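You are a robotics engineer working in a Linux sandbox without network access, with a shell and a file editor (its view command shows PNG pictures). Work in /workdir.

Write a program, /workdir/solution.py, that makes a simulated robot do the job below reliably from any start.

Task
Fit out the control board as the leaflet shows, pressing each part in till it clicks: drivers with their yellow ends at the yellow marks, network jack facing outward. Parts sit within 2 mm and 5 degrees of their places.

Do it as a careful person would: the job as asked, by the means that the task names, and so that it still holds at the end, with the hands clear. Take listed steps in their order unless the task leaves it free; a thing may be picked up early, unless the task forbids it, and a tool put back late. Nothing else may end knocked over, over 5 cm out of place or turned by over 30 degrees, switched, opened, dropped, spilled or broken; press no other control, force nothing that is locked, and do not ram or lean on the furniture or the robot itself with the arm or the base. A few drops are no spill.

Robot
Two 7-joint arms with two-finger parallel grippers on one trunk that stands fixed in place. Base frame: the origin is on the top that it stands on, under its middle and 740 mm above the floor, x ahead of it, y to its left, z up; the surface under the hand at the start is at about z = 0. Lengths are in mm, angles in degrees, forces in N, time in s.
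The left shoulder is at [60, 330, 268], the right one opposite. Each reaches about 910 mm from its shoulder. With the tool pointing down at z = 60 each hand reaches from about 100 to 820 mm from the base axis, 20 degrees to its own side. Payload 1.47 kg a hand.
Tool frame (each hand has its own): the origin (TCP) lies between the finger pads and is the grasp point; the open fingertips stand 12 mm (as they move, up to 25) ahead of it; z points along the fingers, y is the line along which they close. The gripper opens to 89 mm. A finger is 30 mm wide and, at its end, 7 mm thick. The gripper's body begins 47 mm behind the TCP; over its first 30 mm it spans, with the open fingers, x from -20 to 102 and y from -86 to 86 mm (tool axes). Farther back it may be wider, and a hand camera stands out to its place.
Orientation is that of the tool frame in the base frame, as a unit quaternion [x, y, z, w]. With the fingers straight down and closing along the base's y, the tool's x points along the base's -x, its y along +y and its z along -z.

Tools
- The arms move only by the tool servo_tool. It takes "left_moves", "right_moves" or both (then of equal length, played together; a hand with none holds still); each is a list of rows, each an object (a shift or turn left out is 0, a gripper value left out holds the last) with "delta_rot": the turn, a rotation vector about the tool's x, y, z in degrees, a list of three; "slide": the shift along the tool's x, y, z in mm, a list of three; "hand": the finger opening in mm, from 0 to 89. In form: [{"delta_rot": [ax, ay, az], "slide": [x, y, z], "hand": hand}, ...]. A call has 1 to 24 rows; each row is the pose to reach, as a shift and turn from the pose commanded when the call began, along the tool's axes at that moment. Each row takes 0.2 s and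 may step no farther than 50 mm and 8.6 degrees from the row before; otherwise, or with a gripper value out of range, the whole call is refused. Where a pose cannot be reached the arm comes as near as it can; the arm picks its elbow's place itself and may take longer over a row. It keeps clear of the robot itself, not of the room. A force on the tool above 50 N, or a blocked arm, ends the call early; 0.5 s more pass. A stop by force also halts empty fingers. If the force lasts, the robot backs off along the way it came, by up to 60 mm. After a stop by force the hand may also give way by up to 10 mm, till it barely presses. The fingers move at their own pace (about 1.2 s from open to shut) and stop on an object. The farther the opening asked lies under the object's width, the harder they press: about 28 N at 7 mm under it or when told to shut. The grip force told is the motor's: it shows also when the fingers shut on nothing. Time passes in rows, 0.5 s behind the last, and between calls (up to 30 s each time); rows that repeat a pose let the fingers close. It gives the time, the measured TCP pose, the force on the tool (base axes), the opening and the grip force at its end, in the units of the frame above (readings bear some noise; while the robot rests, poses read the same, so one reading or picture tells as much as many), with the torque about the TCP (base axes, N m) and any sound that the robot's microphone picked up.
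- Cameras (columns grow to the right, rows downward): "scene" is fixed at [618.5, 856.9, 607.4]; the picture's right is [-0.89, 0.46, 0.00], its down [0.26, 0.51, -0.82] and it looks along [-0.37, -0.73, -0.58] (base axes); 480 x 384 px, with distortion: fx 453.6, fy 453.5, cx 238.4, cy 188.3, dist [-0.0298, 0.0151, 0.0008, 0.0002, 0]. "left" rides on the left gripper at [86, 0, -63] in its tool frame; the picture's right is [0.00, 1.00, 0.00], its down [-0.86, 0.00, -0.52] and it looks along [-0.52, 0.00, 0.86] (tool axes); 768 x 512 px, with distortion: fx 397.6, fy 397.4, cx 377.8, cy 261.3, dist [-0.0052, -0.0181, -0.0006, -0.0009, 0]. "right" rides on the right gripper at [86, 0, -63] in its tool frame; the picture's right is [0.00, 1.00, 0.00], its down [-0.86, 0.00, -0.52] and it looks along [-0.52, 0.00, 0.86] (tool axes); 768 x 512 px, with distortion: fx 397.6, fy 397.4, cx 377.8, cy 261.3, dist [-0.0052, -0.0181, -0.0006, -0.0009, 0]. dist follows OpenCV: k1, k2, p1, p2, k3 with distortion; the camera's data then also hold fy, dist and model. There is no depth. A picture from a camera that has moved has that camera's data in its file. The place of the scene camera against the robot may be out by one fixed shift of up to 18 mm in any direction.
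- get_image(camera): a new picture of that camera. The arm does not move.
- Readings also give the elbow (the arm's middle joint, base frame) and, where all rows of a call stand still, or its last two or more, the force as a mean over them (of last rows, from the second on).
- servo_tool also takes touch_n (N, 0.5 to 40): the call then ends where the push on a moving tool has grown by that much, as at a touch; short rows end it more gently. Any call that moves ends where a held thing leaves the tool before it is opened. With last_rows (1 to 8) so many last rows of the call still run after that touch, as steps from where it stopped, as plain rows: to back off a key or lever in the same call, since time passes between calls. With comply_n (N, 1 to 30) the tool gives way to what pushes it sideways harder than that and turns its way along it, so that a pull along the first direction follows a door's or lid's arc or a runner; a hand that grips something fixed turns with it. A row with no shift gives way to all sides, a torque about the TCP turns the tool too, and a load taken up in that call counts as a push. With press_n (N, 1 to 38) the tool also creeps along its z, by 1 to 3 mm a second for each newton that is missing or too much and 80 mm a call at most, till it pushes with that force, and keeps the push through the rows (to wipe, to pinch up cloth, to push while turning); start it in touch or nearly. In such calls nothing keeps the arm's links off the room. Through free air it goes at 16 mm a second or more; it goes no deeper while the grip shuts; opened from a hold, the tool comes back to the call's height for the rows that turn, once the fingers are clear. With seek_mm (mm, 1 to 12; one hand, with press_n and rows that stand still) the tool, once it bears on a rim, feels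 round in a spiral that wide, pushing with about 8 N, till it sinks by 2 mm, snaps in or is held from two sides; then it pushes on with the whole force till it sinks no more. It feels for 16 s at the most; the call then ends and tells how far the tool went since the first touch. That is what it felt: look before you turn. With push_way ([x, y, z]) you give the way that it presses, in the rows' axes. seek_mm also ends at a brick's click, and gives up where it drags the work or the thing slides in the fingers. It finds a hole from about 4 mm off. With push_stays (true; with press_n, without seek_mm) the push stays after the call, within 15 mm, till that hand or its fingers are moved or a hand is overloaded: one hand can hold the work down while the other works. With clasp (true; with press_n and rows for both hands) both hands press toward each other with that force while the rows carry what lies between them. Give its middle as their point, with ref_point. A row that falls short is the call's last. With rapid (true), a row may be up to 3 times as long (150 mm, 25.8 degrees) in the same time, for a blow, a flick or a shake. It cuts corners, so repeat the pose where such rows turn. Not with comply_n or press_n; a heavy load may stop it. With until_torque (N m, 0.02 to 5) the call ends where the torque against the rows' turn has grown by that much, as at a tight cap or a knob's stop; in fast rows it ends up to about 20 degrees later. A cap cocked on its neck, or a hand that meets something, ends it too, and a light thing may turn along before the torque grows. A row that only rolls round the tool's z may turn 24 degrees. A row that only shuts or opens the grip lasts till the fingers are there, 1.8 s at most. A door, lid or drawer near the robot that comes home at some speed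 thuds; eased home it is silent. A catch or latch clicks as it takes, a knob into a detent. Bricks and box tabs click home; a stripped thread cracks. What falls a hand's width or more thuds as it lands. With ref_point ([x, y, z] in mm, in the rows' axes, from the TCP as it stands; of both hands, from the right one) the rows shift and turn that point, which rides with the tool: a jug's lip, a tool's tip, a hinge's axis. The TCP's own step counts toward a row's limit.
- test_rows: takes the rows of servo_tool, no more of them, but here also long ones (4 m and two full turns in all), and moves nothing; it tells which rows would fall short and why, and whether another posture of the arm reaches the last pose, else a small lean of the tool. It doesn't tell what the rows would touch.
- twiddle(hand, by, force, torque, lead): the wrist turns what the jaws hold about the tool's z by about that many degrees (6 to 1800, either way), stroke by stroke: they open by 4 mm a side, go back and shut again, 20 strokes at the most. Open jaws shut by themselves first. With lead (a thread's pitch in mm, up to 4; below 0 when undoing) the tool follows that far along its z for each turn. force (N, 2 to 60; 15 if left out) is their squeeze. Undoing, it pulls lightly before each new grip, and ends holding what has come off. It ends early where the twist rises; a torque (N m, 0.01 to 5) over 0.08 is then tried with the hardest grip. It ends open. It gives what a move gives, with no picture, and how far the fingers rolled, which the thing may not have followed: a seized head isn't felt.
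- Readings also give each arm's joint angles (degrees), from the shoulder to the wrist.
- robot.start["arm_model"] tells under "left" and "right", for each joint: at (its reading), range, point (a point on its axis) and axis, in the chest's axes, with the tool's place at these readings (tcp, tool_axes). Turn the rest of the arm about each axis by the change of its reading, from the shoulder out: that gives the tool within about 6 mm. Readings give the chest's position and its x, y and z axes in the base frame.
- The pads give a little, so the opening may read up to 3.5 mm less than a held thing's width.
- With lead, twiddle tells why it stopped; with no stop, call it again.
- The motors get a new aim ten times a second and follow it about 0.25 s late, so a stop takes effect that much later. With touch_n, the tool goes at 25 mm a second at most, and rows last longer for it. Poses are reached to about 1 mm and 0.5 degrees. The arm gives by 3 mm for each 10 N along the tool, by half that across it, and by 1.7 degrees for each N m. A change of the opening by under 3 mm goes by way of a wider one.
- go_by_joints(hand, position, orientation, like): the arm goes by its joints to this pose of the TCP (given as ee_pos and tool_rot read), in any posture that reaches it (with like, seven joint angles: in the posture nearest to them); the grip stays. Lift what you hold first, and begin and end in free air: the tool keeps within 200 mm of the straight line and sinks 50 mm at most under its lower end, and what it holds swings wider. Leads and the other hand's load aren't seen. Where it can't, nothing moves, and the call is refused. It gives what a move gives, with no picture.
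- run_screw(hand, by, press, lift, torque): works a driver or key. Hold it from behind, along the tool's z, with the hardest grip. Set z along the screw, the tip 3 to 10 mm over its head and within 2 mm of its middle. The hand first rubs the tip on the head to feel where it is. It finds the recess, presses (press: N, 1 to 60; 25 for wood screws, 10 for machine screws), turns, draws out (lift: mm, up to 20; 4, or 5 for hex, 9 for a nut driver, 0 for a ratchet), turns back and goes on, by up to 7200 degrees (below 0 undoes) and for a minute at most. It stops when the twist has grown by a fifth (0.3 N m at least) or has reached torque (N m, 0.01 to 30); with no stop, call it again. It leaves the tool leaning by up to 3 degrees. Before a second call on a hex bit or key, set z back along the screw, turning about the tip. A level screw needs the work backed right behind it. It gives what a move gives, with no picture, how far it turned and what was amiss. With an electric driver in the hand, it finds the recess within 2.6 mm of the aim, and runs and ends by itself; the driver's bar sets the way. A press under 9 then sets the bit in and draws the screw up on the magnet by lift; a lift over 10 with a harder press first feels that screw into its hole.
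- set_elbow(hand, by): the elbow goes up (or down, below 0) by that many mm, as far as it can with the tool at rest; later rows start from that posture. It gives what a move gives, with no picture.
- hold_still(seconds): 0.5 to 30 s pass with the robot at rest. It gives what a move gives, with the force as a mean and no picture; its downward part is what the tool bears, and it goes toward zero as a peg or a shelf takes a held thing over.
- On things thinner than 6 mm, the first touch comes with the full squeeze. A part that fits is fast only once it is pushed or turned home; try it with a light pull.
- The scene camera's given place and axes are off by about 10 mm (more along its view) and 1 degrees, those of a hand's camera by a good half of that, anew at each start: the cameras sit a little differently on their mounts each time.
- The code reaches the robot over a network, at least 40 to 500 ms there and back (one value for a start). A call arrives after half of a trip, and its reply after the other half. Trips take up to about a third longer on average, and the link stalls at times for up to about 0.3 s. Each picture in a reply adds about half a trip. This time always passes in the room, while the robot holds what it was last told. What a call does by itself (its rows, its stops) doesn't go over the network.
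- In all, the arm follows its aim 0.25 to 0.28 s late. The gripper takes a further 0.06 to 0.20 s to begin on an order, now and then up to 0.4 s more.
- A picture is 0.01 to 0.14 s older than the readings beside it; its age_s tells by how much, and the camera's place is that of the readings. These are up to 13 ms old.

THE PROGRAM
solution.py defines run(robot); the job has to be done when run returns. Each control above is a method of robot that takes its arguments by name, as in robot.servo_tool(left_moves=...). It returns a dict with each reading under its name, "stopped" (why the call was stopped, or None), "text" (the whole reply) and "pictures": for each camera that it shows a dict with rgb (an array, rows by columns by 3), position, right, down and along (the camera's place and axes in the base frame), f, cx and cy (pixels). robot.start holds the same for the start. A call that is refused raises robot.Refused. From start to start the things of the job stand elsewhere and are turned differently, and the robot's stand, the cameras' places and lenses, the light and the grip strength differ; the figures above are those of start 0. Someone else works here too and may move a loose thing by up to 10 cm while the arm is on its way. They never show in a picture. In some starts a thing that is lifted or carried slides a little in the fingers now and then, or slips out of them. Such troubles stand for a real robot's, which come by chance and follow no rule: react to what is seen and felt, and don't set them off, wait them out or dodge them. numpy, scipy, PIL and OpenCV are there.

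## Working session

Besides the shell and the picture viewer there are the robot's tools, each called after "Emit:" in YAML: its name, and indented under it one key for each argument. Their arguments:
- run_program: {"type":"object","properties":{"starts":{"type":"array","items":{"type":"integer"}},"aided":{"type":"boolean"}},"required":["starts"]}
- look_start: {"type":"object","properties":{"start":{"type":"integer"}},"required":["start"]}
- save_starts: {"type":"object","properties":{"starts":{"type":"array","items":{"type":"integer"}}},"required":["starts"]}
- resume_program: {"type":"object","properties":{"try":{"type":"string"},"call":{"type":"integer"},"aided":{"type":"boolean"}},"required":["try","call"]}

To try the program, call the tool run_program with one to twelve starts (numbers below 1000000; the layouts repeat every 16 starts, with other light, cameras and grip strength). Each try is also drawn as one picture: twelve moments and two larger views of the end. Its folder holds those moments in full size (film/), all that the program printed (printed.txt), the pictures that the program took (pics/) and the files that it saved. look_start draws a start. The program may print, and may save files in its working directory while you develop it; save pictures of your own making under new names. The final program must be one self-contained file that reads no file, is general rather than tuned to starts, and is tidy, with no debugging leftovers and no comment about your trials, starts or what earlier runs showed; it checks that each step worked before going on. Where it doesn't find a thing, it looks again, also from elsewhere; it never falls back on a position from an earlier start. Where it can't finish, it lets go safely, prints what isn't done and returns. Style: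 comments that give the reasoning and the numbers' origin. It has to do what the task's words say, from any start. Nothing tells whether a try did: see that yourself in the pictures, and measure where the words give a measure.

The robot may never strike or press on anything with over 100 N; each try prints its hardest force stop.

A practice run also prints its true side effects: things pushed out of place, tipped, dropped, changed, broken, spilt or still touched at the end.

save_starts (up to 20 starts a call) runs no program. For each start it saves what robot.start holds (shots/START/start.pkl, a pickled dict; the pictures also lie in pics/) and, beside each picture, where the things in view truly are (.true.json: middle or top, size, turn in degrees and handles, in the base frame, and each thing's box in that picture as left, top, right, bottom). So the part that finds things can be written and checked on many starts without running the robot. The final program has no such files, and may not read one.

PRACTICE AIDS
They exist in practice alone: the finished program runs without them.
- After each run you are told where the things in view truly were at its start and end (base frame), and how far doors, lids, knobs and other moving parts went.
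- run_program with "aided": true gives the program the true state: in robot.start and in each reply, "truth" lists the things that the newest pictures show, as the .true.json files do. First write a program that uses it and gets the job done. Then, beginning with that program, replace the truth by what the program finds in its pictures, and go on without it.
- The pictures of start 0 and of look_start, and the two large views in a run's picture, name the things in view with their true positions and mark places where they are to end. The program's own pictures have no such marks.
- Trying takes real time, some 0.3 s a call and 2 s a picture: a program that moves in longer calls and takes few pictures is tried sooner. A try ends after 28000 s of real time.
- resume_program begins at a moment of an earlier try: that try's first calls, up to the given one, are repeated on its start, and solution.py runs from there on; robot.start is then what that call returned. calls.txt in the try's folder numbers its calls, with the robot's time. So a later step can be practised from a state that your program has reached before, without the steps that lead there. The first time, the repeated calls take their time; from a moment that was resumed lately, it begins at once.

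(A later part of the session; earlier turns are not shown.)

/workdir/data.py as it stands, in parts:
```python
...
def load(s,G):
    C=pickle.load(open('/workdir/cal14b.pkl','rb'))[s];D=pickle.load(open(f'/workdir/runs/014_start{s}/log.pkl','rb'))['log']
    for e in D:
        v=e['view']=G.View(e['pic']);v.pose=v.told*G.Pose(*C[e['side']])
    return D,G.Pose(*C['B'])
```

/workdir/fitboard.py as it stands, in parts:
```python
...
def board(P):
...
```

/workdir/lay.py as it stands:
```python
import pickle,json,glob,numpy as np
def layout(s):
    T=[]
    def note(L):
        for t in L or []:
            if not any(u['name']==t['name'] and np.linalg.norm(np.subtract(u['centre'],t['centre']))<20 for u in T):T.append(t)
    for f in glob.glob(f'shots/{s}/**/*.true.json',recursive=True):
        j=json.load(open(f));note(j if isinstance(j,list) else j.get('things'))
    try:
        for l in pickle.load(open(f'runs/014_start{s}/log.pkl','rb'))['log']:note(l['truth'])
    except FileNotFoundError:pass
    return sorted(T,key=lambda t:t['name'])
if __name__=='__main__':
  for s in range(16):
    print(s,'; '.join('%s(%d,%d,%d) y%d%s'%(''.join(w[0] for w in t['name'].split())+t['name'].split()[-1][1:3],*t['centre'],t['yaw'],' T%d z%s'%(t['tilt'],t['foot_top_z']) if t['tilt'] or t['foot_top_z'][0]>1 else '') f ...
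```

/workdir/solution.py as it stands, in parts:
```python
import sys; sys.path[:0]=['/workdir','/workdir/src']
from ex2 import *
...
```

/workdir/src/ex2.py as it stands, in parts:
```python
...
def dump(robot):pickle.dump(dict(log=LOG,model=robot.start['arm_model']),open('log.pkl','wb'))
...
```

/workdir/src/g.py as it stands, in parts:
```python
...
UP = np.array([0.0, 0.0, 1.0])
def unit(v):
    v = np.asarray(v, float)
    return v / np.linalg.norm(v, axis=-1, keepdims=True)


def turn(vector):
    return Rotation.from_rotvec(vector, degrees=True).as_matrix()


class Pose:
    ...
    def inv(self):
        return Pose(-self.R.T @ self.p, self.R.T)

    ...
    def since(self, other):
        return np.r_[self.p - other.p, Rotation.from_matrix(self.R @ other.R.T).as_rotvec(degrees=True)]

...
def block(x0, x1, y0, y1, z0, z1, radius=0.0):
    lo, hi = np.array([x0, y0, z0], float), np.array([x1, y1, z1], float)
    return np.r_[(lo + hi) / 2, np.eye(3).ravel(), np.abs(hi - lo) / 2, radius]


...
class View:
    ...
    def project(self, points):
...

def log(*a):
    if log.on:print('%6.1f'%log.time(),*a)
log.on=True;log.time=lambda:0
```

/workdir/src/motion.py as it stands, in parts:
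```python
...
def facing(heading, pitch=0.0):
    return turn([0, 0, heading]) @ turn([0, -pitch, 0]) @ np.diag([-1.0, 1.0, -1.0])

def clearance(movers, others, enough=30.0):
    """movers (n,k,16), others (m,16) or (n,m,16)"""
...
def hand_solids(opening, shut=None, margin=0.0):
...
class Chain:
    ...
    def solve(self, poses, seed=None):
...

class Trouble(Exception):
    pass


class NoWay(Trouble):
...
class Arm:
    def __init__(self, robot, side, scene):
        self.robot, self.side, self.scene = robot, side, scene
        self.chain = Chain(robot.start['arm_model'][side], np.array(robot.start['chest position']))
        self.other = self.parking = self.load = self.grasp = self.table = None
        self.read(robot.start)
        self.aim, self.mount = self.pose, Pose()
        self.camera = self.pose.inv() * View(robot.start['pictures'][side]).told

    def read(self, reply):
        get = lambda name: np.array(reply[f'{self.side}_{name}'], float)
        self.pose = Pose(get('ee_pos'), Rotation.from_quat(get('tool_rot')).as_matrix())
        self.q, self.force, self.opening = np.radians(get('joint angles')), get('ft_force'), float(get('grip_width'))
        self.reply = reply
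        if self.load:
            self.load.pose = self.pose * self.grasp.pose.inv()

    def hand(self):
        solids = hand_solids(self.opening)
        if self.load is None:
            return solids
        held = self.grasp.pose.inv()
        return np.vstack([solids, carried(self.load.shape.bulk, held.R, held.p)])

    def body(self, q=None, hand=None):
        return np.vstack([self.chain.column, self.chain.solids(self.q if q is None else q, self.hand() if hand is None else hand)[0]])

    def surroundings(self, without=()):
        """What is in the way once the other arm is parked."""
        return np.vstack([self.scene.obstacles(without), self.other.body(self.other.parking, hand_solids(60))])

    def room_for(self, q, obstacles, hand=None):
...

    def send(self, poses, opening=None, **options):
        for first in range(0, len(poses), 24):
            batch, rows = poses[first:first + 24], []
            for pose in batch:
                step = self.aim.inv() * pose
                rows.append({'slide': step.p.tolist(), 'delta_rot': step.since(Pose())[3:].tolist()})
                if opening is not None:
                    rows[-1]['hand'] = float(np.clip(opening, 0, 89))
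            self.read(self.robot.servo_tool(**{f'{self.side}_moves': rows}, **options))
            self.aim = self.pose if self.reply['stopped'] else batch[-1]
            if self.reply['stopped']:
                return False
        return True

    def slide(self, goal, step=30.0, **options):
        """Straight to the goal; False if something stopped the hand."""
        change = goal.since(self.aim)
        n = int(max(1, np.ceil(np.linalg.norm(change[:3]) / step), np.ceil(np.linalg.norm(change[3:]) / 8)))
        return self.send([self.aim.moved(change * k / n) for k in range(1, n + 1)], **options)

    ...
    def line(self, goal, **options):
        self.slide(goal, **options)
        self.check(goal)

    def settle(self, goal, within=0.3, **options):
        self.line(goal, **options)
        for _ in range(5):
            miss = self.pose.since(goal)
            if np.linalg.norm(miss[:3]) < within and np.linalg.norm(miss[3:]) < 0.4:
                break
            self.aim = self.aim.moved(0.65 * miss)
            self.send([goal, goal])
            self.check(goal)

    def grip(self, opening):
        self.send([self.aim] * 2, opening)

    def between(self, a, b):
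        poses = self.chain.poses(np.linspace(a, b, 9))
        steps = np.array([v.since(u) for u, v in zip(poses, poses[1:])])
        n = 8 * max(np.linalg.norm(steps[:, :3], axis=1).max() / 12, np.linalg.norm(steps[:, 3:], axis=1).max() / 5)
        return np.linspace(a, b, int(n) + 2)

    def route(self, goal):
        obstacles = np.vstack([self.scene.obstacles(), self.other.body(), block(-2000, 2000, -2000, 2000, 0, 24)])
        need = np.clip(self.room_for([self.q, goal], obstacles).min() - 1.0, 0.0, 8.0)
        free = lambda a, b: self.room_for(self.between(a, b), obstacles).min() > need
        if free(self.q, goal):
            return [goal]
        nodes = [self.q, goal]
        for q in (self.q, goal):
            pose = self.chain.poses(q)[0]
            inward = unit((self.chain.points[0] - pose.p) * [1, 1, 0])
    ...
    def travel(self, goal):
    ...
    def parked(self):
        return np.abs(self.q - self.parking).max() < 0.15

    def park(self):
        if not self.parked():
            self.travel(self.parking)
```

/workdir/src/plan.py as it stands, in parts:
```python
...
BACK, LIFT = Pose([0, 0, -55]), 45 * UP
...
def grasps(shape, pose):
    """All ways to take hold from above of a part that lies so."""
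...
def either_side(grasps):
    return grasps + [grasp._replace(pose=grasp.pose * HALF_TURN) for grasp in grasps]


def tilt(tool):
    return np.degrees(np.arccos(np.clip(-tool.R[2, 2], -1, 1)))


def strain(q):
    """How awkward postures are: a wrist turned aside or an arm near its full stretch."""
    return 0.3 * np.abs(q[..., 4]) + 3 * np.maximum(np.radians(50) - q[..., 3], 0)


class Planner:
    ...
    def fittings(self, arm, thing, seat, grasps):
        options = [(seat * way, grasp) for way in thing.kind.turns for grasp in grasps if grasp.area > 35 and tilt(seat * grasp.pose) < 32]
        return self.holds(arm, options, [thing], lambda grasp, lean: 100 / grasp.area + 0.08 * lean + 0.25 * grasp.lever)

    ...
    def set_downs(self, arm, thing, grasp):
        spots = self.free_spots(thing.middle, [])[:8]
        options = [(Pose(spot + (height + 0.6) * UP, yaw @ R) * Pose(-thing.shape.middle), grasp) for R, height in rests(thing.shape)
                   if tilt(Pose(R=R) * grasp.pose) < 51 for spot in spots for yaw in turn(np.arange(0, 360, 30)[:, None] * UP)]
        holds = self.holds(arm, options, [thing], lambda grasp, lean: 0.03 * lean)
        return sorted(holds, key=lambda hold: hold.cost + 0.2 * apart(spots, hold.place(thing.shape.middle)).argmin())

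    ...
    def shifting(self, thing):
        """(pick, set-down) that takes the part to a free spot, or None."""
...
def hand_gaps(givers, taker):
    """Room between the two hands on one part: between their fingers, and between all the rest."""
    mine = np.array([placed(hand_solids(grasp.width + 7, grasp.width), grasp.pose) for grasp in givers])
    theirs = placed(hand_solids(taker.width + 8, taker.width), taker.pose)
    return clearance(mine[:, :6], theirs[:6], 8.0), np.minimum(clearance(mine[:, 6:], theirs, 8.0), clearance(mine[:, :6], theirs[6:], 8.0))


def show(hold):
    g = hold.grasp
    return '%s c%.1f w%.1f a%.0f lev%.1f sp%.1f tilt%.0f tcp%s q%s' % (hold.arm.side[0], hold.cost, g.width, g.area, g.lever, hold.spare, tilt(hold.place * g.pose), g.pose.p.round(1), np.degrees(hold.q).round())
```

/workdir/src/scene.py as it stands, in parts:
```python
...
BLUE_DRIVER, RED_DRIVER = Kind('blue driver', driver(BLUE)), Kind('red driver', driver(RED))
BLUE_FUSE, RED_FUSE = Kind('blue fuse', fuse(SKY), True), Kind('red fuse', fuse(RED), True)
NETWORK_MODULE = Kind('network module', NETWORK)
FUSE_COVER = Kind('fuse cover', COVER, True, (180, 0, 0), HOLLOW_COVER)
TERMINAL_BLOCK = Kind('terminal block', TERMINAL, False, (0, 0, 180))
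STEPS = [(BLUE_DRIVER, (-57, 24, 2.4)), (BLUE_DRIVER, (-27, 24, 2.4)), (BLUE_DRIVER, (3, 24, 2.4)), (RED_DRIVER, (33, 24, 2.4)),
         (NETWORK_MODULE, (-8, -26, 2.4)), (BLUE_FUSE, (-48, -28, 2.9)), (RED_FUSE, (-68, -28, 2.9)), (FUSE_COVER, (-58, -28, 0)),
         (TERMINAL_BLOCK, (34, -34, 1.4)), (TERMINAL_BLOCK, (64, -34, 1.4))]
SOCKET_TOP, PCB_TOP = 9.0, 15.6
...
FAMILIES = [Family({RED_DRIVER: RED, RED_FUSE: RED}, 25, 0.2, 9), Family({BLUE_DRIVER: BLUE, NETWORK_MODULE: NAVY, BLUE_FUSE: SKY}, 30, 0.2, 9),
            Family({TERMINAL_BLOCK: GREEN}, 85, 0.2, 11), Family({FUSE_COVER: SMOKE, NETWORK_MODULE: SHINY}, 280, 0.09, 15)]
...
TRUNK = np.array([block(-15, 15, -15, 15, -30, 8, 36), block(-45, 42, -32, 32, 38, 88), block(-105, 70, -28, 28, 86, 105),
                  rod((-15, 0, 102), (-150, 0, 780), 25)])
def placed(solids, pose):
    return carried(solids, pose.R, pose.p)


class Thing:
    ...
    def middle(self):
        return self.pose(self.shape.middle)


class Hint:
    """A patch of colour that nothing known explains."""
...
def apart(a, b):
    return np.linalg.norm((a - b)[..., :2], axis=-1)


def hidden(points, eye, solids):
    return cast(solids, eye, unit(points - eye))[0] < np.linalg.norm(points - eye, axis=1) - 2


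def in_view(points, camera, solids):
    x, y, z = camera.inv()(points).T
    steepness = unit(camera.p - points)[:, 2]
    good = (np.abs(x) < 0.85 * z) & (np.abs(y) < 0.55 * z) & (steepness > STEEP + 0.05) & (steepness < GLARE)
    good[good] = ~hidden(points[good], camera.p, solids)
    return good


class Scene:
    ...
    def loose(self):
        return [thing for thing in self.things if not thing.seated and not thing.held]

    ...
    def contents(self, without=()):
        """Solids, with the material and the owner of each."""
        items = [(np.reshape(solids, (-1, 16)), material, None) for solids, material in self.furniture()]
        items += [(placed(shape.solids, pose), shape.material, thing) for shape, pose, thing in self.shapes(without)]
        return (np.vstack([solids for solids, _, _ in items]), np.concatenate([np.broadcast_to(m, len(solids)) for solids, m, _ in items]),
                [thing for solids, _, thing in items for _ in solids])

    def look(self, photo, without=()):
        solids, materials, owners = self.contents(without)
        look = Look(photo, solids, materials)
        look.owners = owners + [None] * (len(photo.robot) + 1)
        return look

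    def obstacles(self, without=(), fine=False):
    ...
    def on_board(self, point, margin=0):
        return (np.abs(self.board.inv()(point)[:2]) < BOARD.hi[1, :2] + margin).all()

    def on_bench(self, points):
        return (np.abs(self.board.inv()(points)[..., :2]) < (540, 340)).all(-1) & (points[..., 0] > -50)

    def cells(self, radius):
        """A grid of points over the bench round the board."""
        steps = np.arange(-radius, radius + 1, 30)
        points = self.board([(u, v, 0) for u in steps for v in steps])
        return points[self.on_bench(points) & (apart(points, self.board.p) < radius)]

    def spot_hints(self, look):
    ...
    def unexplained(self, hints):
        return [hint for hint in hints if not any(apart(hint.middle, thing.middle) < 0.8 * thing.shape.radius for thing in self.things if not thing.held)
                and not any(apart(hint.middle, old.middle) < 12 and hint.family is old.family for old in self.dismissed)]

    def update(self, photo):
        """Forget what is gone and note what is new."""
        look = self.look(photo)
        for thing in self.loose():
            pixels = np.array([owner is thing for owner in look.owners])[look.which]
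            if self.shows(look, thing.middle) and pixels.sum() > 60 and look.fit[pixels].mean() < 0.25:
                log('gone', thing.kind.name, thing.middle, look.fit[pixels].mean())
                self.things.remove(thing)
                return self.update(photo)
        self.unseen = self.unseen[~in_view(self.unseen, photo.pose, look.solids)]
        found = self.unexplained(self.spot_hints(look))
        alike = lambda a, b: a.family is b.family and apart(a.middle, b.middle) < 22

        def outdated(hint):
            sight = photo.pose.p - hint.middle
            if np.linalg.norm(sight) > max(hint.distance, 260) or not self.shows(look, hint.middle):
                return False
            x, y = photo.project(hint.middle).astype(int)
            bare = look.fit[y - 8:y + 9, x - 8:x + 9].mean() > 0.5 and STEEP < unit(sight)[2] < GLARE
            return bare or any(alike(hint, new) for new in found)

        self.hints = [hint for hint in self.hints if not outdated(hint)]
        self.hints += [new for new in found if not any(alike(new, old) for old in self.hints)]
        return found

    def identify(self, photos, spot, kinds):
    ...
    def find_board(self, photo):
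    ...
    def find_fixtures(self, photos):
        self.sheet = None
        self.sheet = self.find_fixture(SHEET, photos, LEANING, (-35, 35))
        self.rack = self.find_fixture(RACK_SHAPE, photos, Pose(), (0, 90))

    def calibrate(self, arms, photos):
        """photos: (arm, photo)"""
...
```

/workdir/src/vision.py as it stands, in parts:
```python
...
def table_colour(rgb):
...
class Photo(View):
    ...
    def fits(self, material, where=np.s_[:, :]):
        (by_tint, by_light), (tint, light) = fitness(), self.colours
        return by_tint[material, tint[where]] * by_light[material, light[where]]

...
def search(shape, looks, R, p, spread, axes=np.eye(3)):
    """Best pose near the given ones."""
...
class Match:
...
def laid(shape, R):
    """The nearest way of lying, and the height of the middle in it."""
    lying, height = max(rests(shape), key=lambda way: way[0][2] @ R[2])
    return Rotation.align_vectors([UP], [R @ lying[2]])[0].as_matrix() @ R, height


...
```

```bash
cd /workdir; cat > src/job.py <<'E'
from plan import *

CLOSE, FAR = 190, 440
PARKS = {'left': Pose([260, 600, 350], facing(-60)), 'right': Pose([283, -174, 390], facing(-120))}


class Job:
    def __init__(self, robot):
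        self.robot, self.scene = robot, Scene()
        self.arms = [Arm(robot, side, self.scene) for side in PARKS]
        self.planner = Planner(self.scene, self.arms)
        for arm, other in zip(self.arms, self.arms[::-1]):
            arm.other, arm.parking = other, arm.chain.solve([PARKS[arm.side]])[0]

    # Looking

    def snap(self, arm):
        picture = self.robot.get_image(camera=arm.side)['pictures'][arm.side]
        table = table_colour(picture['rgb'])
        arm.table = arm.table if table is None else table
        robot = np.vstack([TRUNK, arm.body(hand=hand_solids(round(arm.opening))[:-2]), arm.other.body(hand=hand_solids(round(arm.other.opening)))])
        return Photo(picture, arm.mount, arm.table, robot)

    def go(self, arm, q):
        try:
            arm.other.park()
        except NoWay:
            arm.park()
            arm.other.park()
        arm.travel(q)

    def stances(self, arms, targets, distances, pitches, headings, aim=(0, 0)):
        """Free postures that show a target at a place of the picture: (cost of going there, arm, joints, camera)."""
        found, turns = [], [facing(heading, pitch) for heading in range(0, 360, headings) for pitch in pitches]
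        for arm in arms:
            tools = [Pose(target - R @ arm.camera(distance * unit([*aim, 1])), R) for target in targets for distance in distances for R in turns]
            q = arm.chain.solve(tools)
            room = arm.room_for(q, np.vstack([arm.surroundings(), LOW]))
            costs = strain(q) + 0.3 * np.abs(q - arm.q).max(1) + 0.6 * (not arm.other.parked())
            found += [(costs[k], arm, q[k], tools[k] * arm.camera) for k in np.flatnonzero(room > 12)]
        return found

    def blockers(self, arm, q):
        return np.vstack([TRUNK, arm.body(q, arm.hand()[:-2]), arm.other.body(arm.other.parking)])

    def visit(self, stances):
        for _, arm, q, _ in sorted(stances, key=lambda stance: stance[0])[:6]:
            try:
                self.go(arm, q)
                return arm, self.snap(arm)
            except NoWay:
                pass
        raise NoWay('no view of the place can be had')

    def look_at(self, target, distance, earlier=(), arms=None, aim=(0, 0)):
        """A photo of a place from another side than the earlier ones."""
        stances, solids = [], self.scene.contents()[0]
        for cost, arm, q, camera in self.stances(arms or self.arms, [target], (distance, 1.35 * distance), (-25, -10, 0, 12), 15, aim):
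            way = unit(camera.p - target)
            nearest = min((np.degrees(np.arccos(min(way @ unit(photo.pose.p - target), 1))) for photo in earlier), default=90)
            cost += 0.05 * abs(np.degrees(np.arccos(way[2])) - 32) + 0.1 * max(48 - nearest, 0) + 3 * np.linalg.norm(camera.p - target) / distance
            stances.append((cost, arm, q, camera))
        ring = target + np.array([[9 * np.cos(a), 9 * np.sin(a), -4] for a in np.arange(8) * np.pi / 4])
        return self.visit([(cost + 3 * hidden(ring, camera.p, solids).mean() + 9 * hidden(ring, camera.p, self.blockers(arm, q)).mean(), arm, q, camera)
                           for cost, arm, q, camera in sorted(stances, key=lambda stance: stance[0])[:80]])

    def survey(self, distance, least):
        """The photo that shows most of what is still unseen, or None if that is too little."""
        unseen, solids = self.scene.unseen, self.scene.contents()[0]
        if len(unseen) < least:
            return None
        stances = self.stances(self.arms, unseen[::len(unseen) // 12 + 1], [distance], (-15, 0), 30)
        stances.sort(key=lambda stance: 12 * stance[0] - in_view(unseen, stance[3], NOTHING).sum())
        gains = [in_view(unseen, camera, np.vstack([solids, self.blockers(arm, q)])).sum() for _, arm, q, camera in stances[:150]]
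        stances = [(12 * stance[0] - gain, *stance[1:]) for stance, gain in zip(stances, gains) if gain >= least]
        log('survey', len(unseen), max(gains, default=0))
        return self.visit(stances) if stances else None

    def get_bearings(self):
        scene, photos = self.scene, []
        for arm in self.arms:
            arm.table = self.first_table(arm)
            arm.line(arm.aim.moved(UP * max(360 - arm.aim.p[2], 0)), opening=30)
        for target in ((330, 180, 0), (330, 180, 0), (450, 350, 0), (300, 0, 0), (500, 100, 0)):
            photos.append(self.look_at(np.array(target), 480, [photo for _, photo in photos], self.arms[:1]))
            scene.find_board(photos[-1][1])
            if scene.board:
                break
        else:
            raise Trouble('the board is not to be seen')
        scene.unseen = scene.cells(450)
        scene.cross_off(photos[-1][1])
        while len(photos) < 9 and (shot := self.survey(FAR, 45)):
            photos.append(shot)
            scene.cross_off(shot[1])
        scene.calibrate(self.arms, photos)
        scene.find_fixtures([photo for _, photo in photos])
        if not scene.sheet:
            raise Trouble('the leaflet is not to be seen')
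        wide = list(photos)
        for arm in sorted(self.arms, key=Arm.parked):
            earlier = []
            for distance, aim in ((290, (-0.42, -0.15)), (230, (0, -0.1)), (290, (0.42, -0.15)), (260, (0, -0.25))):
                photos.append(self.look_at(scene.board.p, distance, earlier, [arm], aim))
                earlier.append(photos[-1][1])
        if min(scene.calibrate(self.arms, photos)) < 3:
            raise Trouble('the cameras cannot be calibrated')
        scene.find_fixtures([photo for _, photo in wide])
        scene.unseen = scene.cells(450)
        for _, photo in photos:
            scene.update(photo)
        log('hints', len(scene.unseen), [(hint.middle.round().tolist(), max(hint.fits, key=hint.fits.get).name) for hint in scene.hints])

    def first_table(self, arm):
        colours = (table_colour(self.robot.start['pictures'][side]['rgb']) for side in (arm.side, arm.other.side, 'scene'))
        return next((colour for colour in colours if colour is not None), np.array([115, 140, 165]))

    def examine(self, hint):
        """Look at a hint from two sides and make out the parts there."""
        scene, photos, sightings, spot = self.scene, [], [], hint.middle
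        for _ in range(2):
            photos.append(self.look_at(spot, CLOSE, photos)[1])
            sightings.append(scene.update(photos[-1]))
            near = [other for other in scene.hints if other.family is hint.family and apart(other.middle, spot) < 35]
            if not near:
                log('nothing at', spot)
                return
            hint = min(near, key=lambda other: apart(other.middle, spot))
            spot = hint.middle
        for other in sorted(scene.hints, key=lambda other: (FUSE_COVER in other.fits, apart(other.middle, spot))):
            places = [new.middle for found in sightings for new in found if new.family is other.family and apart(new.middle, other.middle) < 16]
            if other in scene.hints and (other is hint or len(places) > 1 and apart(other.middle, spot) < 60):
                if not scene.identify(photos, np.mean(places or [spot], 0), other.fits) and other is hint:
                    scene.dismiss(hint)

    def find(self, kind):
        """A loose part of that kind; the bench is searched anew if none is known."""
        scene, searches = self.scene, [(FAR, 520), (330, 450)]
        for _ in range(60):
            things = [thing for thing in scene.loose() if thing.kind is kind]
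            hints = [hint for hint in scene.hints if kind in hint.fits]
            if things:
                return min(things, key=lambda thing: apart(thing.middle, scene.board.p))
            if hints:
                self.examine(max(hints, key=lambda hint: 2 * hint.fits[kind] - max(hint.fits.values())))
            elif shot := self.survey(searches[0][0], 2):
                scene.update(shot[1])
            elif len(searches) > 1:
                searches.pop(0)
                scene.unseen, scene.dismissed = scene.cells(searches[0][1]), []
            else:
                break
        raise Trouble(f'no {kind.name} is to be found')

    def clear_doubts(self, places):
        """Examine the hints next to the places where the fingers are to go."""
        for _ in range(6):
            hints = [hint for hint in self.scene.hints if min(apart(hint.middle, place) for place in places) < 60]
            if hints:
                self.examine(hints[0])

    # Handling

    def close_on(self, arm, thing, grasp, opening):
        """From the back-off pose, go in and take hold."""
        tool = thing.pose * grasp.pose
        arm.settle(tool * Pose([0, 0, -24]), 0.7, opening=opening)
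        arm.settle(tool, 0.35, touch_n=8)
        shift = (tool.inv() * arm.pose).p * [1, 0, 1]
        arm.grip(grasp.width - 8)
        log('closed', arm.side, arm.opening, grasp.width, shift, arm.force)
        if not arm.pinches(grasp):
            self.let_go(arm, opening)
            raise Trouble(f'the fingers missed the {thing.kind.name}')
        arm.grasp, arm.load, thing.held = grasp._replace(pose=grasp.pose * Pose(shift)), thing, True

    def let_go(self, arm, opening):
        if arm.load:
            arm.load.held, arm.load = arm.other.load is arm.load, None
        arm.grip(opening)
        arm.line(arm.aim * BACK)

    def pick(self, thing, hold):
        arm, scene = hold.arm, self.scene
        self.go(arm, arm.chain.solve([thing.pose * hold.grasp.pose * BACK], hold.q)[0])
        photo = self.snap(arm)
        if not scene.confirm(thing, photo):
            scene.lose(thing)
            scene.update(photo)
            raise Trouble(f'the {thing.kind.name} is no longer where it was')
        scene.update(photo)
        if any(apart(hint.middle, thing.middle) < 45 for hint in scene.hints):
            raise Trouble(f'something new lies next to the {thing.kind.name}')
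        try:
            self.close_on(arm, thing, hold.grasp, hold.grasp.width + 2 * hold.spare)
        except Trouble:
            scene.lose(thing)
            raise
        arm.line(arm.aim.moved(UP * 12), touch_n=20)
        arm.line(arm.aim.moved(LIFT - UP * 12))
        arm.check_load()

    def refit(self, arm, photos):
        """Measure how the part sits between the fingers."""
        arm.check_load()
        thing, axes = arm.load, np.kron(np.eye(2), arm.pose.R)
        looks = [self.scene.look(photo, [thing]) for photo in photos]
        prior = lambda *slack: axes @ np.diag(1 / np.square(slack)) @ axes.T
        firm = Match(thing.shape, looks, thing.pose, prior(0.5, 0.3, 0.4, 0.7, 1.5, 0.7))
        pose = search(thing.shape, looks, np.tile(thing.pose.R, (40, 1, 1)), np.tile(thing.middle, (40, 1)), (3, 0.1, 3, 0.3, 5, 0.3), arm.pose.R)
        slid = Match(thing.shape, looks, pose, prior(2, 0.3, 2, 0.7, 4, 0.7))
        match = slid if slid.score > firm.score + 0.1 * firm.area else firm
        log('refit', *((axes.T @ m.pose.since(thing.pose), round(m.score), round(m.area), round(m.support, 2)) for m in (firm, slid)), 'SLID' * (match is slid))
        thing.pose = match.pose
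        arm.grasp = arm.grasp._replace(pose=match.pose.inv() * arm.pose)

    def hand_over(self, thing, giver, meeting, fitting):
        taker, grasp = giver.other, fitting.grasp
        giver.travel(meeting)
        photos = [self.snap(giver)]
        self.refit(giver, photos)
        q = taker.chain.solve([thing.pose * grasp.pose])
        taker.travel(taker.chain.solve([thing.pose * grasp.pose * BACK], q)[0])
        self.refit(giver, [self.snap(taker), self.snap(giver)])
        for _ in range(8):
            if hand_gaps([giver.grasp], grasp)[0][0] > 0.4:
                break
            grasp = grasp._replace(pose=grasp.pose * Pose([0, 0, -0.3]))
        else:
            raise Trouble(f'the {thing.kind.name} leaves no room for the other hand')
        self.close_on(taker, thing, grasp, grasp.width + 8)
        self.let_go(giver, giver.grasp.width + 7)

    def press_home(self, hold):
        arm, seat, thing = hold.arm, hold.place, hold.arm.load
        self.go(arm, arm.chain.solve([(seat * arm.grasp.pose).moved(LIFT)], hold.q)[0])
        entry = self.scene.entry(thing, seat)
        for attempt in range(3):
            self.refit(arm, [self.snap(arm)])
            goal = seat * arm.grasp.pose
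            arm.settle(goal.moved(UP * (entry + 2)), touch_n=8)
            log('entry', entry, arm.pose.since(goal), arm.force)
            arm.clicked = False
            arm.slide(goal.moved(-5 * UP), step=2.5, touch_n=13)
            log('pressed', arm.pose.since(goal), arm.force, arm.clicked, arm.reply['stopped'])
            if not arm.clicked:
                arm.send([arm.aim] * 3, press_n=20, **({'seek_mm': 4} if arm.pose.p[2] > goal.p[2] + 3 else {}))
                arm.aim = arm.pose
                log('again', arm.pose.since(goal), arm.force, arm.clicked, arm.reply['stopped'], [l for l in arm.reply['text'].split('\n') if not l.startswith(('left_', 'right_', 'time', 'chest'))])
            if arm.clicked:
                break
            arm.line(goal.moved(LIFT))
        else:
            raise Trouble(f'the {thing.kind.name} does not click in')
        arm.slide(arm.pose.moved(UP * max(arm.force[2] - 2, 0) / 10))
        log('eased', arm.pose.since(goal), arm.force)
        self.let_go(arm, arm.grasp.width + 2 * hold.spare)
        thing.pose, thing.seated = seat, True
        photo = self.snap(arm)
        self.scene.confirm(thing, photo)
        self.scene.update(photo)

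    def set_down(self, hold):
        arm, thing = hold.arm, hold.arm.load
        self.go(arm, arm.chain.solve([(hold.place * arm.grasp.pose).moved(LIFT)], hold.q)[0])
        self.refit(arm, [self.snap(arm)])
        arm.slide(hold.place * arm.grasp.pose, touch_n=3)
        self.let_go(arm, arm.grasp.width + 10)
        self.scene.lose(thing)

    def shift(self, thing):
        plan = self.planner.shifting(thing)
        if plan:
            self.pick(thing, plan[0])
            self.set_down(plan[1])
        return plan is not None

    def recover(self):
        """Free the hands after a trouble."""
        for arm in self.arms:
            arm.aim = arm.pose
            if arm.load and not arm.pinches(arm.grasp):
                self.scene.lose(arm.load)
                self.scene.unseen = self.scene.cells(450)
                arm.load = None
            if arm.room_for(arm.q, np.vstack([self.scene.obstacles(), LOW, arm.other.body()]))[0] < 3:
                arm.slide(arm.aim.moved(LIFT) if arm.load else arm.aim * BACK)
        for arm in self.arms:
            if arm.load:
                for hold in self.planner.set_downs(arm, arm.load, arm.grasp)[:1]:
                    self.set_down(hold)

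    def install(self, kind, seat):
        scene = self.scene
        thing = self.find(kind)
        self.clear_doubts([thing.middle, seat.p])
        if thing not in scene.things:
            return False
        blocking = [other for other in scene.loose() if other is not thing and clearance(placed(kind.shape.bulk, seat)[None], placed(other.shape.bulk, other.pose))[0] < 1]
        plan = None if blocking else self.planner.fitting(thing, seat)
        if plan is None:
            nearby = [other for other in scene.loose() if other is not thing and min(apart(other.middle, thing.middle), apart(other.middle, seat.p)) < 50]
            if not any(self.shift(other) for other in blocking or [thing] + nearby):
                raise Trouble(f'the {kind.name} cannot be taken hold of')
            return False
        pick, meeting, fitting = plan
        self.pick(thing, pick)
        if meeting is not None:
            self.hand_over(thing, pick.arm, meeting, fitting)
        self.press_home(fitting)
        return True

    def work(self):
        self.get_bearings()
        for kind, place in STEPS:
            log('=====', kind.name, place)
            for attempt in range(8):
                try:
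                    self.recover()
                    if self.install(kind, self.scene.board * Pose(place)):
                        break
                except Trouble as trouble:
                    log('TROUBLE', trouble)
            else:
                print('not done', kind.name)
                break
        self.recover()
        for arm in self.arms:
            arm.park()


def run(robot):
    Job(robot).work()
E
python - <<'E'
s=open('/workdir/src/motion.py').read()
s=s.replace("block(-2000, 2000, -2000, 2000, 0, 24)])","LOW])").replace("class Trouble(Exception):","LOW = block(-2000, 2000, -2000, 2000, 0, 24)\n\n\nclass Trouble(Exception):")
s=s.replace("        self.other = self.parking = self.load = self.grasp = self.table = None\n","        self.other = self.parking = self.load = self.grasp = self.table = None\n        self.clicked = False\n")
s=s.replace('''        self.reply = reply
''','''        self.reply, self.clicked = reply, self.clicked or any(word in reply['text'] for word in ('snap', 'click'))
''')
s=s.replace("solids = hand_solids(self.opening)","solids = hand_solids(round(self.opening))")
s=s.replace("def send(self, poses, opening=None, **options):","def send(self, poses, opening=None, **options):")
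s=s.replace('''    def between(self''','''    def pinches(self, grasp):
        return max(grasp.width - 4, 2) < self.opening < grasp.width + 2

    def check_load(self):
        if not self.pinches(self.grasp):
            raise Trouble(f'the {self.load.kind.name} slipped out')

    def between(self''')
s=s.replace('''            self.send([goal, goal])
''','''            self.send([goal, goal], **options)
''')
open('/workdir/src/motion.py','w').write(s)
s=open('/workdir/src/scene.py').read()
s=s.replace('''        self.unseen = self.unseen[~in_view(self.unseen, photo.pose, look.solids)]
''','''        self.cross_off(photo)
''')
s=s.replace('''    def update(self, photo):''','''    def cross_off(self, photo):
        self.unseen = self.unseen[~in_view(self.unseen, photo.pose, np.vstack([self.contents()[0], photo.robot]))]

    def dismiss(self, hint):
        self.dismissed.append(hint)
        self.hints = self.unexplained(self.hints)

    def lose(self, thing):
        """Its pose is no longer known; what is left is a hint to look there."""
        self.things.remove(thing)
        family = next(family for family in FAMILIES if thing.kind in family.kinds)
        spot = thing.middle * [1, 1, 0] + UP * (family.height + PCB_TOP * self.on_board(thing.middle))
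        self.hints.append(Hint(spot, family, {kind: float(kind is thing.kind) for kind in family.kinds}, np.inf))
        self.dismissed = [hint for hint in self.dismissed if apart(hint.middle, spot) > 60]

    def confirm(self, thing, photo):
        """Whether the photo shows the thing where it is thought to be."""
        match = Match(thing.shape, [self.look(photo, [thing])], thing.pose, (1.5, 1.5, 1.5, 3, 3, 3))
        moved = photo.project(match.pose(thing.shape.corners)) - photo.project(thing.pose(thing.shape.corners))
        off = np.linalg.norm(moved, axis=1).mean() * np.linalg.norm(thing.middle - photo.pose.p) / photo.lens[0]
        log('confirm', thing.kind.name, match.pose.since(thing.pose), 'off %.2f score %.0f area %.0f support %.2f' % (off, match.score, match.area, match.support))
        return off < 1.3 and match.score > 0.25 * match.area and match.support > 0.4

    def entry(self, thing, seat):
        """How far above its seat a part begins to meet what is there."""
        lifts = np.arange(0, 30, 0.5)
        bulks = np.array([placed(thing.shape.bulk, seat.moved(UP * lift)) for lift in lifts])
        return lifts[np.argmax(clearance(bulks, self.obstacles([thing], fine=True), 1.0) > 0)]

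    def update(self, photo):''')
s=s.replace('''    good[good] = ~hidden(points[good], camera.p, solids)''','''    if len(solids):
        good[good] = ~hidden(points[good], camera.p, solids)''')
s=s.replace('''    def cells(self, radius):
        """A grid of points over the bench round the board."""
        steps = np.arange(-radius, radius + 1, 30)
        points = self.board([(u, v, 0) for u in steps for v in steps])
        return points[self.on_bench(points) & (apart(points, self.board.p) < radius)]
''','''    def cells(self, radius):
        """A grid of points over the bench round the board."""
        steps = np.arange(-radius, radius + 1, 30)
        points = self.board([(u, v, 12) for u in steps for v in steps])
        return points[self.on_bench(points) & (apart(points, self.board.p) < radius)]
''')
open('/workdir/src/scene.py','w').write(s)
E
cat > /workdir/dev.py <<'E'
# development wrapper: logs to log.txt and records replies for offline replay
import os
os.environ['OMP_NUM_THREADS']=os.environ['OPENBLAS_NUM_THREADS']='1'
import pickle,time,traceback,resource,numpy as np,cv2
cv2.setNumThreads(1)
np.set_printoptions(precision=2,suppress=True,linewidth=250,legacy='1.25')
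def strip(r):
    r=dict(r);r['pictures']={k:{a:b for a,b in v.items() if a!='rgb'} for k,v in (r.get('pictures') or {}).items()};return r
class Rec:
    def __init__(s,robot):s.r=robot;s.start=robot.start;s.Refused=robot.Refused;s.calls=[];s.t=0;s.f=open('log.txt','w')
    def __getattr__(s,name):
        def call(**k):
            try:r=getattr(s.r,name)(**k)
            except s.Refused as e:s.calls.append((name,k,str(e)));raise
            s.calls.append((name,k,strip(r)));s.t=r.get('time',s.t)
            x=[l for l in r['text'].split('\n') if l and not l.startswith(('left_','right_','time','chest','stops so'))] if name!='get_image' else []
            if x:s.log('   >>',name,x)
            return r
        return call
    def log(s,*a):print('%6.1f #%d'%(s.t,len(s.calls)),*a,file=s.f,flush=True)
def wrap(robot,main,G):
    R=Rec(robot);G.sink=R.log;t=time.process_time()
    try:main(R)
    except BaseException:R.log(traceback.format_exc());raise
    finally:
        R.log('END cpu %.0f mem %d'%(time.process_time()-t,resource.getrusage(0).ru_maxrss/1024));pickle.dump(dict(start=strip(robot.start),calls=R.calls),open('rec.pkl','wb'))
E
python - <<'E'
s=open('/workdir/src/g.py').read()
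s=s[:s.index('def log(*a)')]+'''def log(*a):
    log.sink(*a)
log.sink=print
'''
open('/workdir/src/g.py','w').write(s)
E
cat > /workdir/build.py <<'E'
import re,sys
parts=[open(f'/workdir/src/{n}.py').read() for n in 'g models edges vision motion scene plan job'.split()]
src='\n\n'.join(re.sub(r'^from (g|models|edges|vision|motion|scene|plan|job) import \*\n','',p,flags=re.M).strip('\n')+'\n' for p in parts)
src='import sys;sys.path[:0]=["/workdir"];import dev\n'+src+'\n_run=run\ndef run(robot):dev.wrap(robot,_run,log)\n'
open('/workdir/solution.py','w').write(src)
E
cat > /workdir/replay.py <<'E'
# python replay.py runs/018_start0 : feeds the recorded replies to the present code in src
import sys;sys.path[:0]=['/workdir/src','/workdir']
from dev import *
class End(BaseException):pass
class Replay:
    class Refused(Exception):pass
    def __init__(s,d,stop=None):
        s.d=d;R=pickle.load(open(d+'/rec.pkl','rb'));s.calls=R['calls'];s.n=0;s.t=0;s.start=s.fill(R['start'],0);s.stop=stop or len(s.calls)
    def fill(s,r,n):
        r=dict(r);r['pictures']={k:dict(v,rgb=cv2.imread(f'{s.d}/pics/{n:03d}_{k}.png')[...,::-1].copy()) for k,v in r['pictures'].items()};return r
    def __getattr__(s,name):
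        def call(**k):
            if s.n>=s.stop:raise End('end')
            m,kk,r=s.calls[s.n]
            if m!=name or set(k)!=set(kk):raise End(f'diverged at {s.n}: {name} {list(k)} for {m} {list(kk)}')
            s.n+=1
            if isinstance(r,str):raise s.Refused(r)
            s.t=r.get('time',s.t);return s.fill(r,s.n)
        return call
def replay(d,stop=None,quiet=0):
    import job;R=Replay(d,stop);job.log.sink=lambda *a:R.n>=quiet and print('%6.1f #%d'%(R.t,R.n),*a);J=job.Job(R)
    try:J.work()
    except End as e:print(e)
    return J
if __name__=='__main__':replay(sys.argv[1],quiet=int(sys.argv[2]) if len(sys.argv)>2 else 0)
E
cat > /workdir/tp.py <<'E'
# offline planner test on true layouts
import sys;sys.path[:0]=['/workdir/src','/workdir']
from dev import *
from job import *
from lay import layout
LAB=pickle.load(open('lab.pkl','rb'))
NM={'blue motor driver':BLUE_DRIVER,'red motor driver':RED_DRIVER,'blue fuse':BLUE_FUSE,'red fuse':RED_FUSE,'network module':NETWORK_MODULE,'terminal block':TERMINAL_BLOCK,'fuse cover':FUSE_COVER}
def world(s):
    class R:start=pickle.load(open(f'shots/{s}/start.pkl','rb'))
    J=Job(R);sc=J.scene;T=layout(s)
    sc.board=Pose([282.7,148.7,15.6] if s in(5,7,11,13) else [353.5,219.5,15.6],turn([0,0,-135]))
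    for t in T:
        P=Pose([*t['centre'][:2],0],turn([0,0,t['yaw']]))
        if 'leaflet' in t['name']:sc.sheet=P*LEANING
        elif 'rack' in t['name']:sc.rack=P
        elif t['name'] in NM:
            k=NM[t['name']];L=[Pose(p,R_) for n,p,R_,ids,q in LAB.get(s,[]) if n==t['name'] and apart(Pose(p,R_)(k.shape.middle),np.array(t['centre']))<8]
            if t['tilt']>10:
                P=L[-1] if L else Pose([*t['centre'][:2],laid(k.shape,turn([0,90,0]))[1]],P.R@laid(k.shape,turn([0,90,0]))[0])*Pose(-k.shape.middle)
            else:P.p[2]=max(t['foot_top_z'][0],0)
            sc.things.append(Thing(k,P))
    for a in J.arms:a.q=a.parking
    return J
if __name__=='__main__':
  for s in eval(sys.argv[1]):
    J=world(s);sc=J.scene;print('== start',s)
    for k,place in STEPS:
        T=[t for t in sc.loose() if t.kind is k]
        if not T:continue
        seat=sc.board*Pose(place);t0=time.time();msg=[];log.sink=lambda *a:msg.append(a)
        p=J.planner.fitting(T[0],seat)
        if not p:J.planner.shifting(T[0])
        if len(sys.argv)>2 or not p or msg[0][2][0]>(8 if p[1] is not None else 3.5):print(T[0].middle.round(),'%.1fs'%(time.time()-t0),*msg)
        T[0].pose=seat;T[0].seated=True
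E
cd /workdir; python tp.py "[1]" v
```

```text
== start 1
[452. 512.  11.] 0.6s ('plan', 'blue driver', (2.0, 'l c0.5 w15.3 a230 lev1.3 sp5.0 tilt0 tcp[ 0.   0.  32.8] q[-25.  14.   0. 137.  -0.  29. -46.]', False, 'l c1.1 w15.3 a230 lev1.3 sp5.0 tilt0 tcp[ 0.   0.  32.8] q[ 14.   0.   0. 151.  -0.  29. 149.]'))
[414. 321.  11.] 0.3s ('plan', 'blue driver', (4.1, 'l c1.6 w14.0 a151 lev2.0 sp3.5 tilt0 tcp[ 0.   0.  36.4] q[  1.   2.   0. 153.  -0.  25.   9.]', False, 'l c2.3 w14.0 a151 lev2.0 sp3.5 tilt0 tcp[ 0.   0.  36.4] q[ 18.  -3.   0. 154.  -0.  29. 153.]'))
[578. 197.  11.] 0.6s ('plan', 'blue driver', (3.2, 'l c1.0 w20.4 a64 lev0.2 sp5.0 tilt0 tcp[ 0.   0.  32.8] q[ 14.  28.   0. 113.  -0.  38. 152.]', False, 'l c2.0 w20.4 a64 lev0.2 sp5.0 tilt0 tcp[ 0.   0.  32.8] q[ 23.  -4.   0. 157.  -0.  28.  68.]'))
[506. 330.  11.] 0.6s ('plan', 'red driver', (3.2, 'l c0.6 w14.0 a151 lev2.0 sp5.0 tilt0 tcp[ 0.   0.  36.4] q[ -0.  15.   0. 134.  -0.  31. 121.]', False, 'l c2.3 w14.0 a151 lev2.0 sp3.5 tilt0 tcp[ 0.   0.  36.4] q[ 28.  -7.   0. 158.  -0.  29. 163.]'))
[454. 113.  12.] 0.8s ('plan', 'network module', (1.9, 'l c0.6 w20.9 a184 lev0.0 sp5.0 tilt0 tcp[ 0.  -2.5 37.2] q[ 29.  16.   0. 133.  -0.  32. 130.]', False, 'l c1.1 w20.9 a184 lev0.0 sp5.0 tilt0 tcp[ 0.  -2.5 37.2] q[  17.  -13.    0.  165.   -0.   29. -118.]'))
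[407. 152.   3.] 0.9s ('plan', 'blue fuse', None) ('shift', 'blue fuse', 'r c1.8 w19.0 a36 lev0.4 sp5.0 tilt1 tcp[-23.8   0.   22.7] q[ 53.  38.   0.  98.   1.  45. -68.]', 'r c0.4 w19.0 a36 lev0.4 sp5.0 tilt0 tcp[-23.8   0.   22.7] q[ 52.  20.   0. 129.   0.  31.  -8.]')
[401.  61.   3.] 0.9s ('plan', 'red fuse', None) ('shift', 'red fuse', 'r c1.4 w19.0 a40 lev0.3 sp5.0 tilt0 tcp[-24.1   0.   10.6] q[ 49.  27.   0. 117.  -0.  36. -49.]', 'r c0.4 w19.0 a40 lev0.3 sp5.0 tilt1 tcp[-24.1   0.   10.6] q[ 52.  22.   0. 126.  -0.  33.  -8.]')
[293. -48.  13.] 1.6s ('plan', 'fuse cover', (1.7, 'l c0.4 w27.5 a360 lev0.2 sp5.0 tilt0 tcp[ 0.   0.  38.1] q[  58.   15.    0.  134.   -0.   31. -150.]', False, 'l c0.9 w27.5 a360 lev0.2 sp5.0 tilt0 tcp[ 0.   0.  38.1] q[   9.   -8.    0.  160.   -0.   28. -126.]'))
[221. 350.  11.] 0.6s ('plan', 'terminal block', (4.0, 'l c1.0 w12.8 a164 lev0.7 sp5.0 tilt15 tcp[ 6.6 -0.  35.6] q[ -4. -25.   0. 176.  -4.  44.  -7.]', False, 'l c2.7 w12.8 a164 lev0.7 sp5.0 tilt15 tcp[ 6.6 -0.  35.6] q[ 31. -19.   0. 171. -32.  28. -75.]'))
[528. 217.  11.] 0.8s ('plan', 'terminal block', (1.9, 'l c0.6 w12.8 a160 lev0.1 sp5.0 tilt0 tcp[-0.  -0.  36.6] q[ 14.  20.   0. 126.  -0.  34.  32.]', False, 'l c1.0 w12.8 a160 lev0.1 sp5.0 tilt0 tcp[-0.  -0.  36.6] q[ 30. -20.   0. 171.  -0.  29.  75.]'))
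```

```bash
cd /workdir; cat > t1.py <<'E'
from tp import *
J=world(1);sc=J.scene;P=J.planner
t=[t for t in sc.things if t.kind is RED_FUSE][0];seat=sc.board*Pose(STEPS[6][1]);print(t.pose.R[2],t.middle)
picks=P.picks(t)
up=either_side([g for g in grasps(t.shape,seat) if tilt(seat*g.pose)<1])
F=P.fittings(J.arms[0],t,seat,up)
for f in F[:8]:print(show(f))
f=[f for f in F if f.grasp.width<6 and f.grasp.pose.p[2]>38][0]
H=picks[J.arms[1]];a,b=hand_gaps([h.grasp for h in H],f.grasp)
for h,x,y in zip(H,a,b):
    if x>-1:print(show(h),x,y)
E
python t1.py
```

```text
[-1.   -0.    0.05] [401.46  60.88   3.31]
l c0.8 w4.7 a227 lev0.0 sp5.0 tilt0 tcp[ 0.   0.  31.9] q[  8.  -6.   0. 158.  -0.  28. -37.]
l c0.8 w4.7 a227 lev0.0 sp5.0 tilt0 tcp[ 0.   0.  31.9] q[  8.  -6.   0. 158.  -0.  28. -37.]
l c0.8 w4.7 a227 lev0.0 sp5.0 tilt0 tcp[ 0.   0.  31.9] q[  8.  -6.   0. 158.  -0.  28. 143.]
l c0.8 w4.7 a227 lev0.0 sp5.0 tilt0 tcp[ 0.   0.  31.9] q[  8.  -6.   0. 158.  -0.  28. 143.]
l c0.9 w4.7 a164 lev0.0 sp5.0 tilt0 tcp[ 0.   0.  35.1] q[  8.  -7.   0. 158.  -0.  28. -37.]
l c0.9 w4.7 a164 lev0.0 sp5.0 tilt0 tcp[ 0.   0.  35.1] q[  8.  -7.   0. 158.  -0.  28. -37.]
l c0.9 w4.7 a164 lev0.0 sp5.0 tilt0 tcp[ 0.   0.  35.1] q[  8.  -7.   0. 158.  -0.  28. 143.]
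l c0.9 w4.7 a164 lev0.0 sp5.0 tilt0 tcp[ 0.   0.  35.1] q[  8.  -7.   0. 158.  -0.  28. 143.]
r c2.8 w18.4 a18 lev0.4 sp5.0 tilt0 tcp[-24.6   0.   -1.5] q[ 48.  26.   0. 119.  -0.  35. -50.] 0.07067334066145348 8.0
r c3.9 w18.4 a12 lev0.9 sp5.0 tilt0 tcp[-25.6   0.   -1.5] q[ 48.  25.   0. 119.  -0.  35. -50.] 0.07067334066145348 8.0
```

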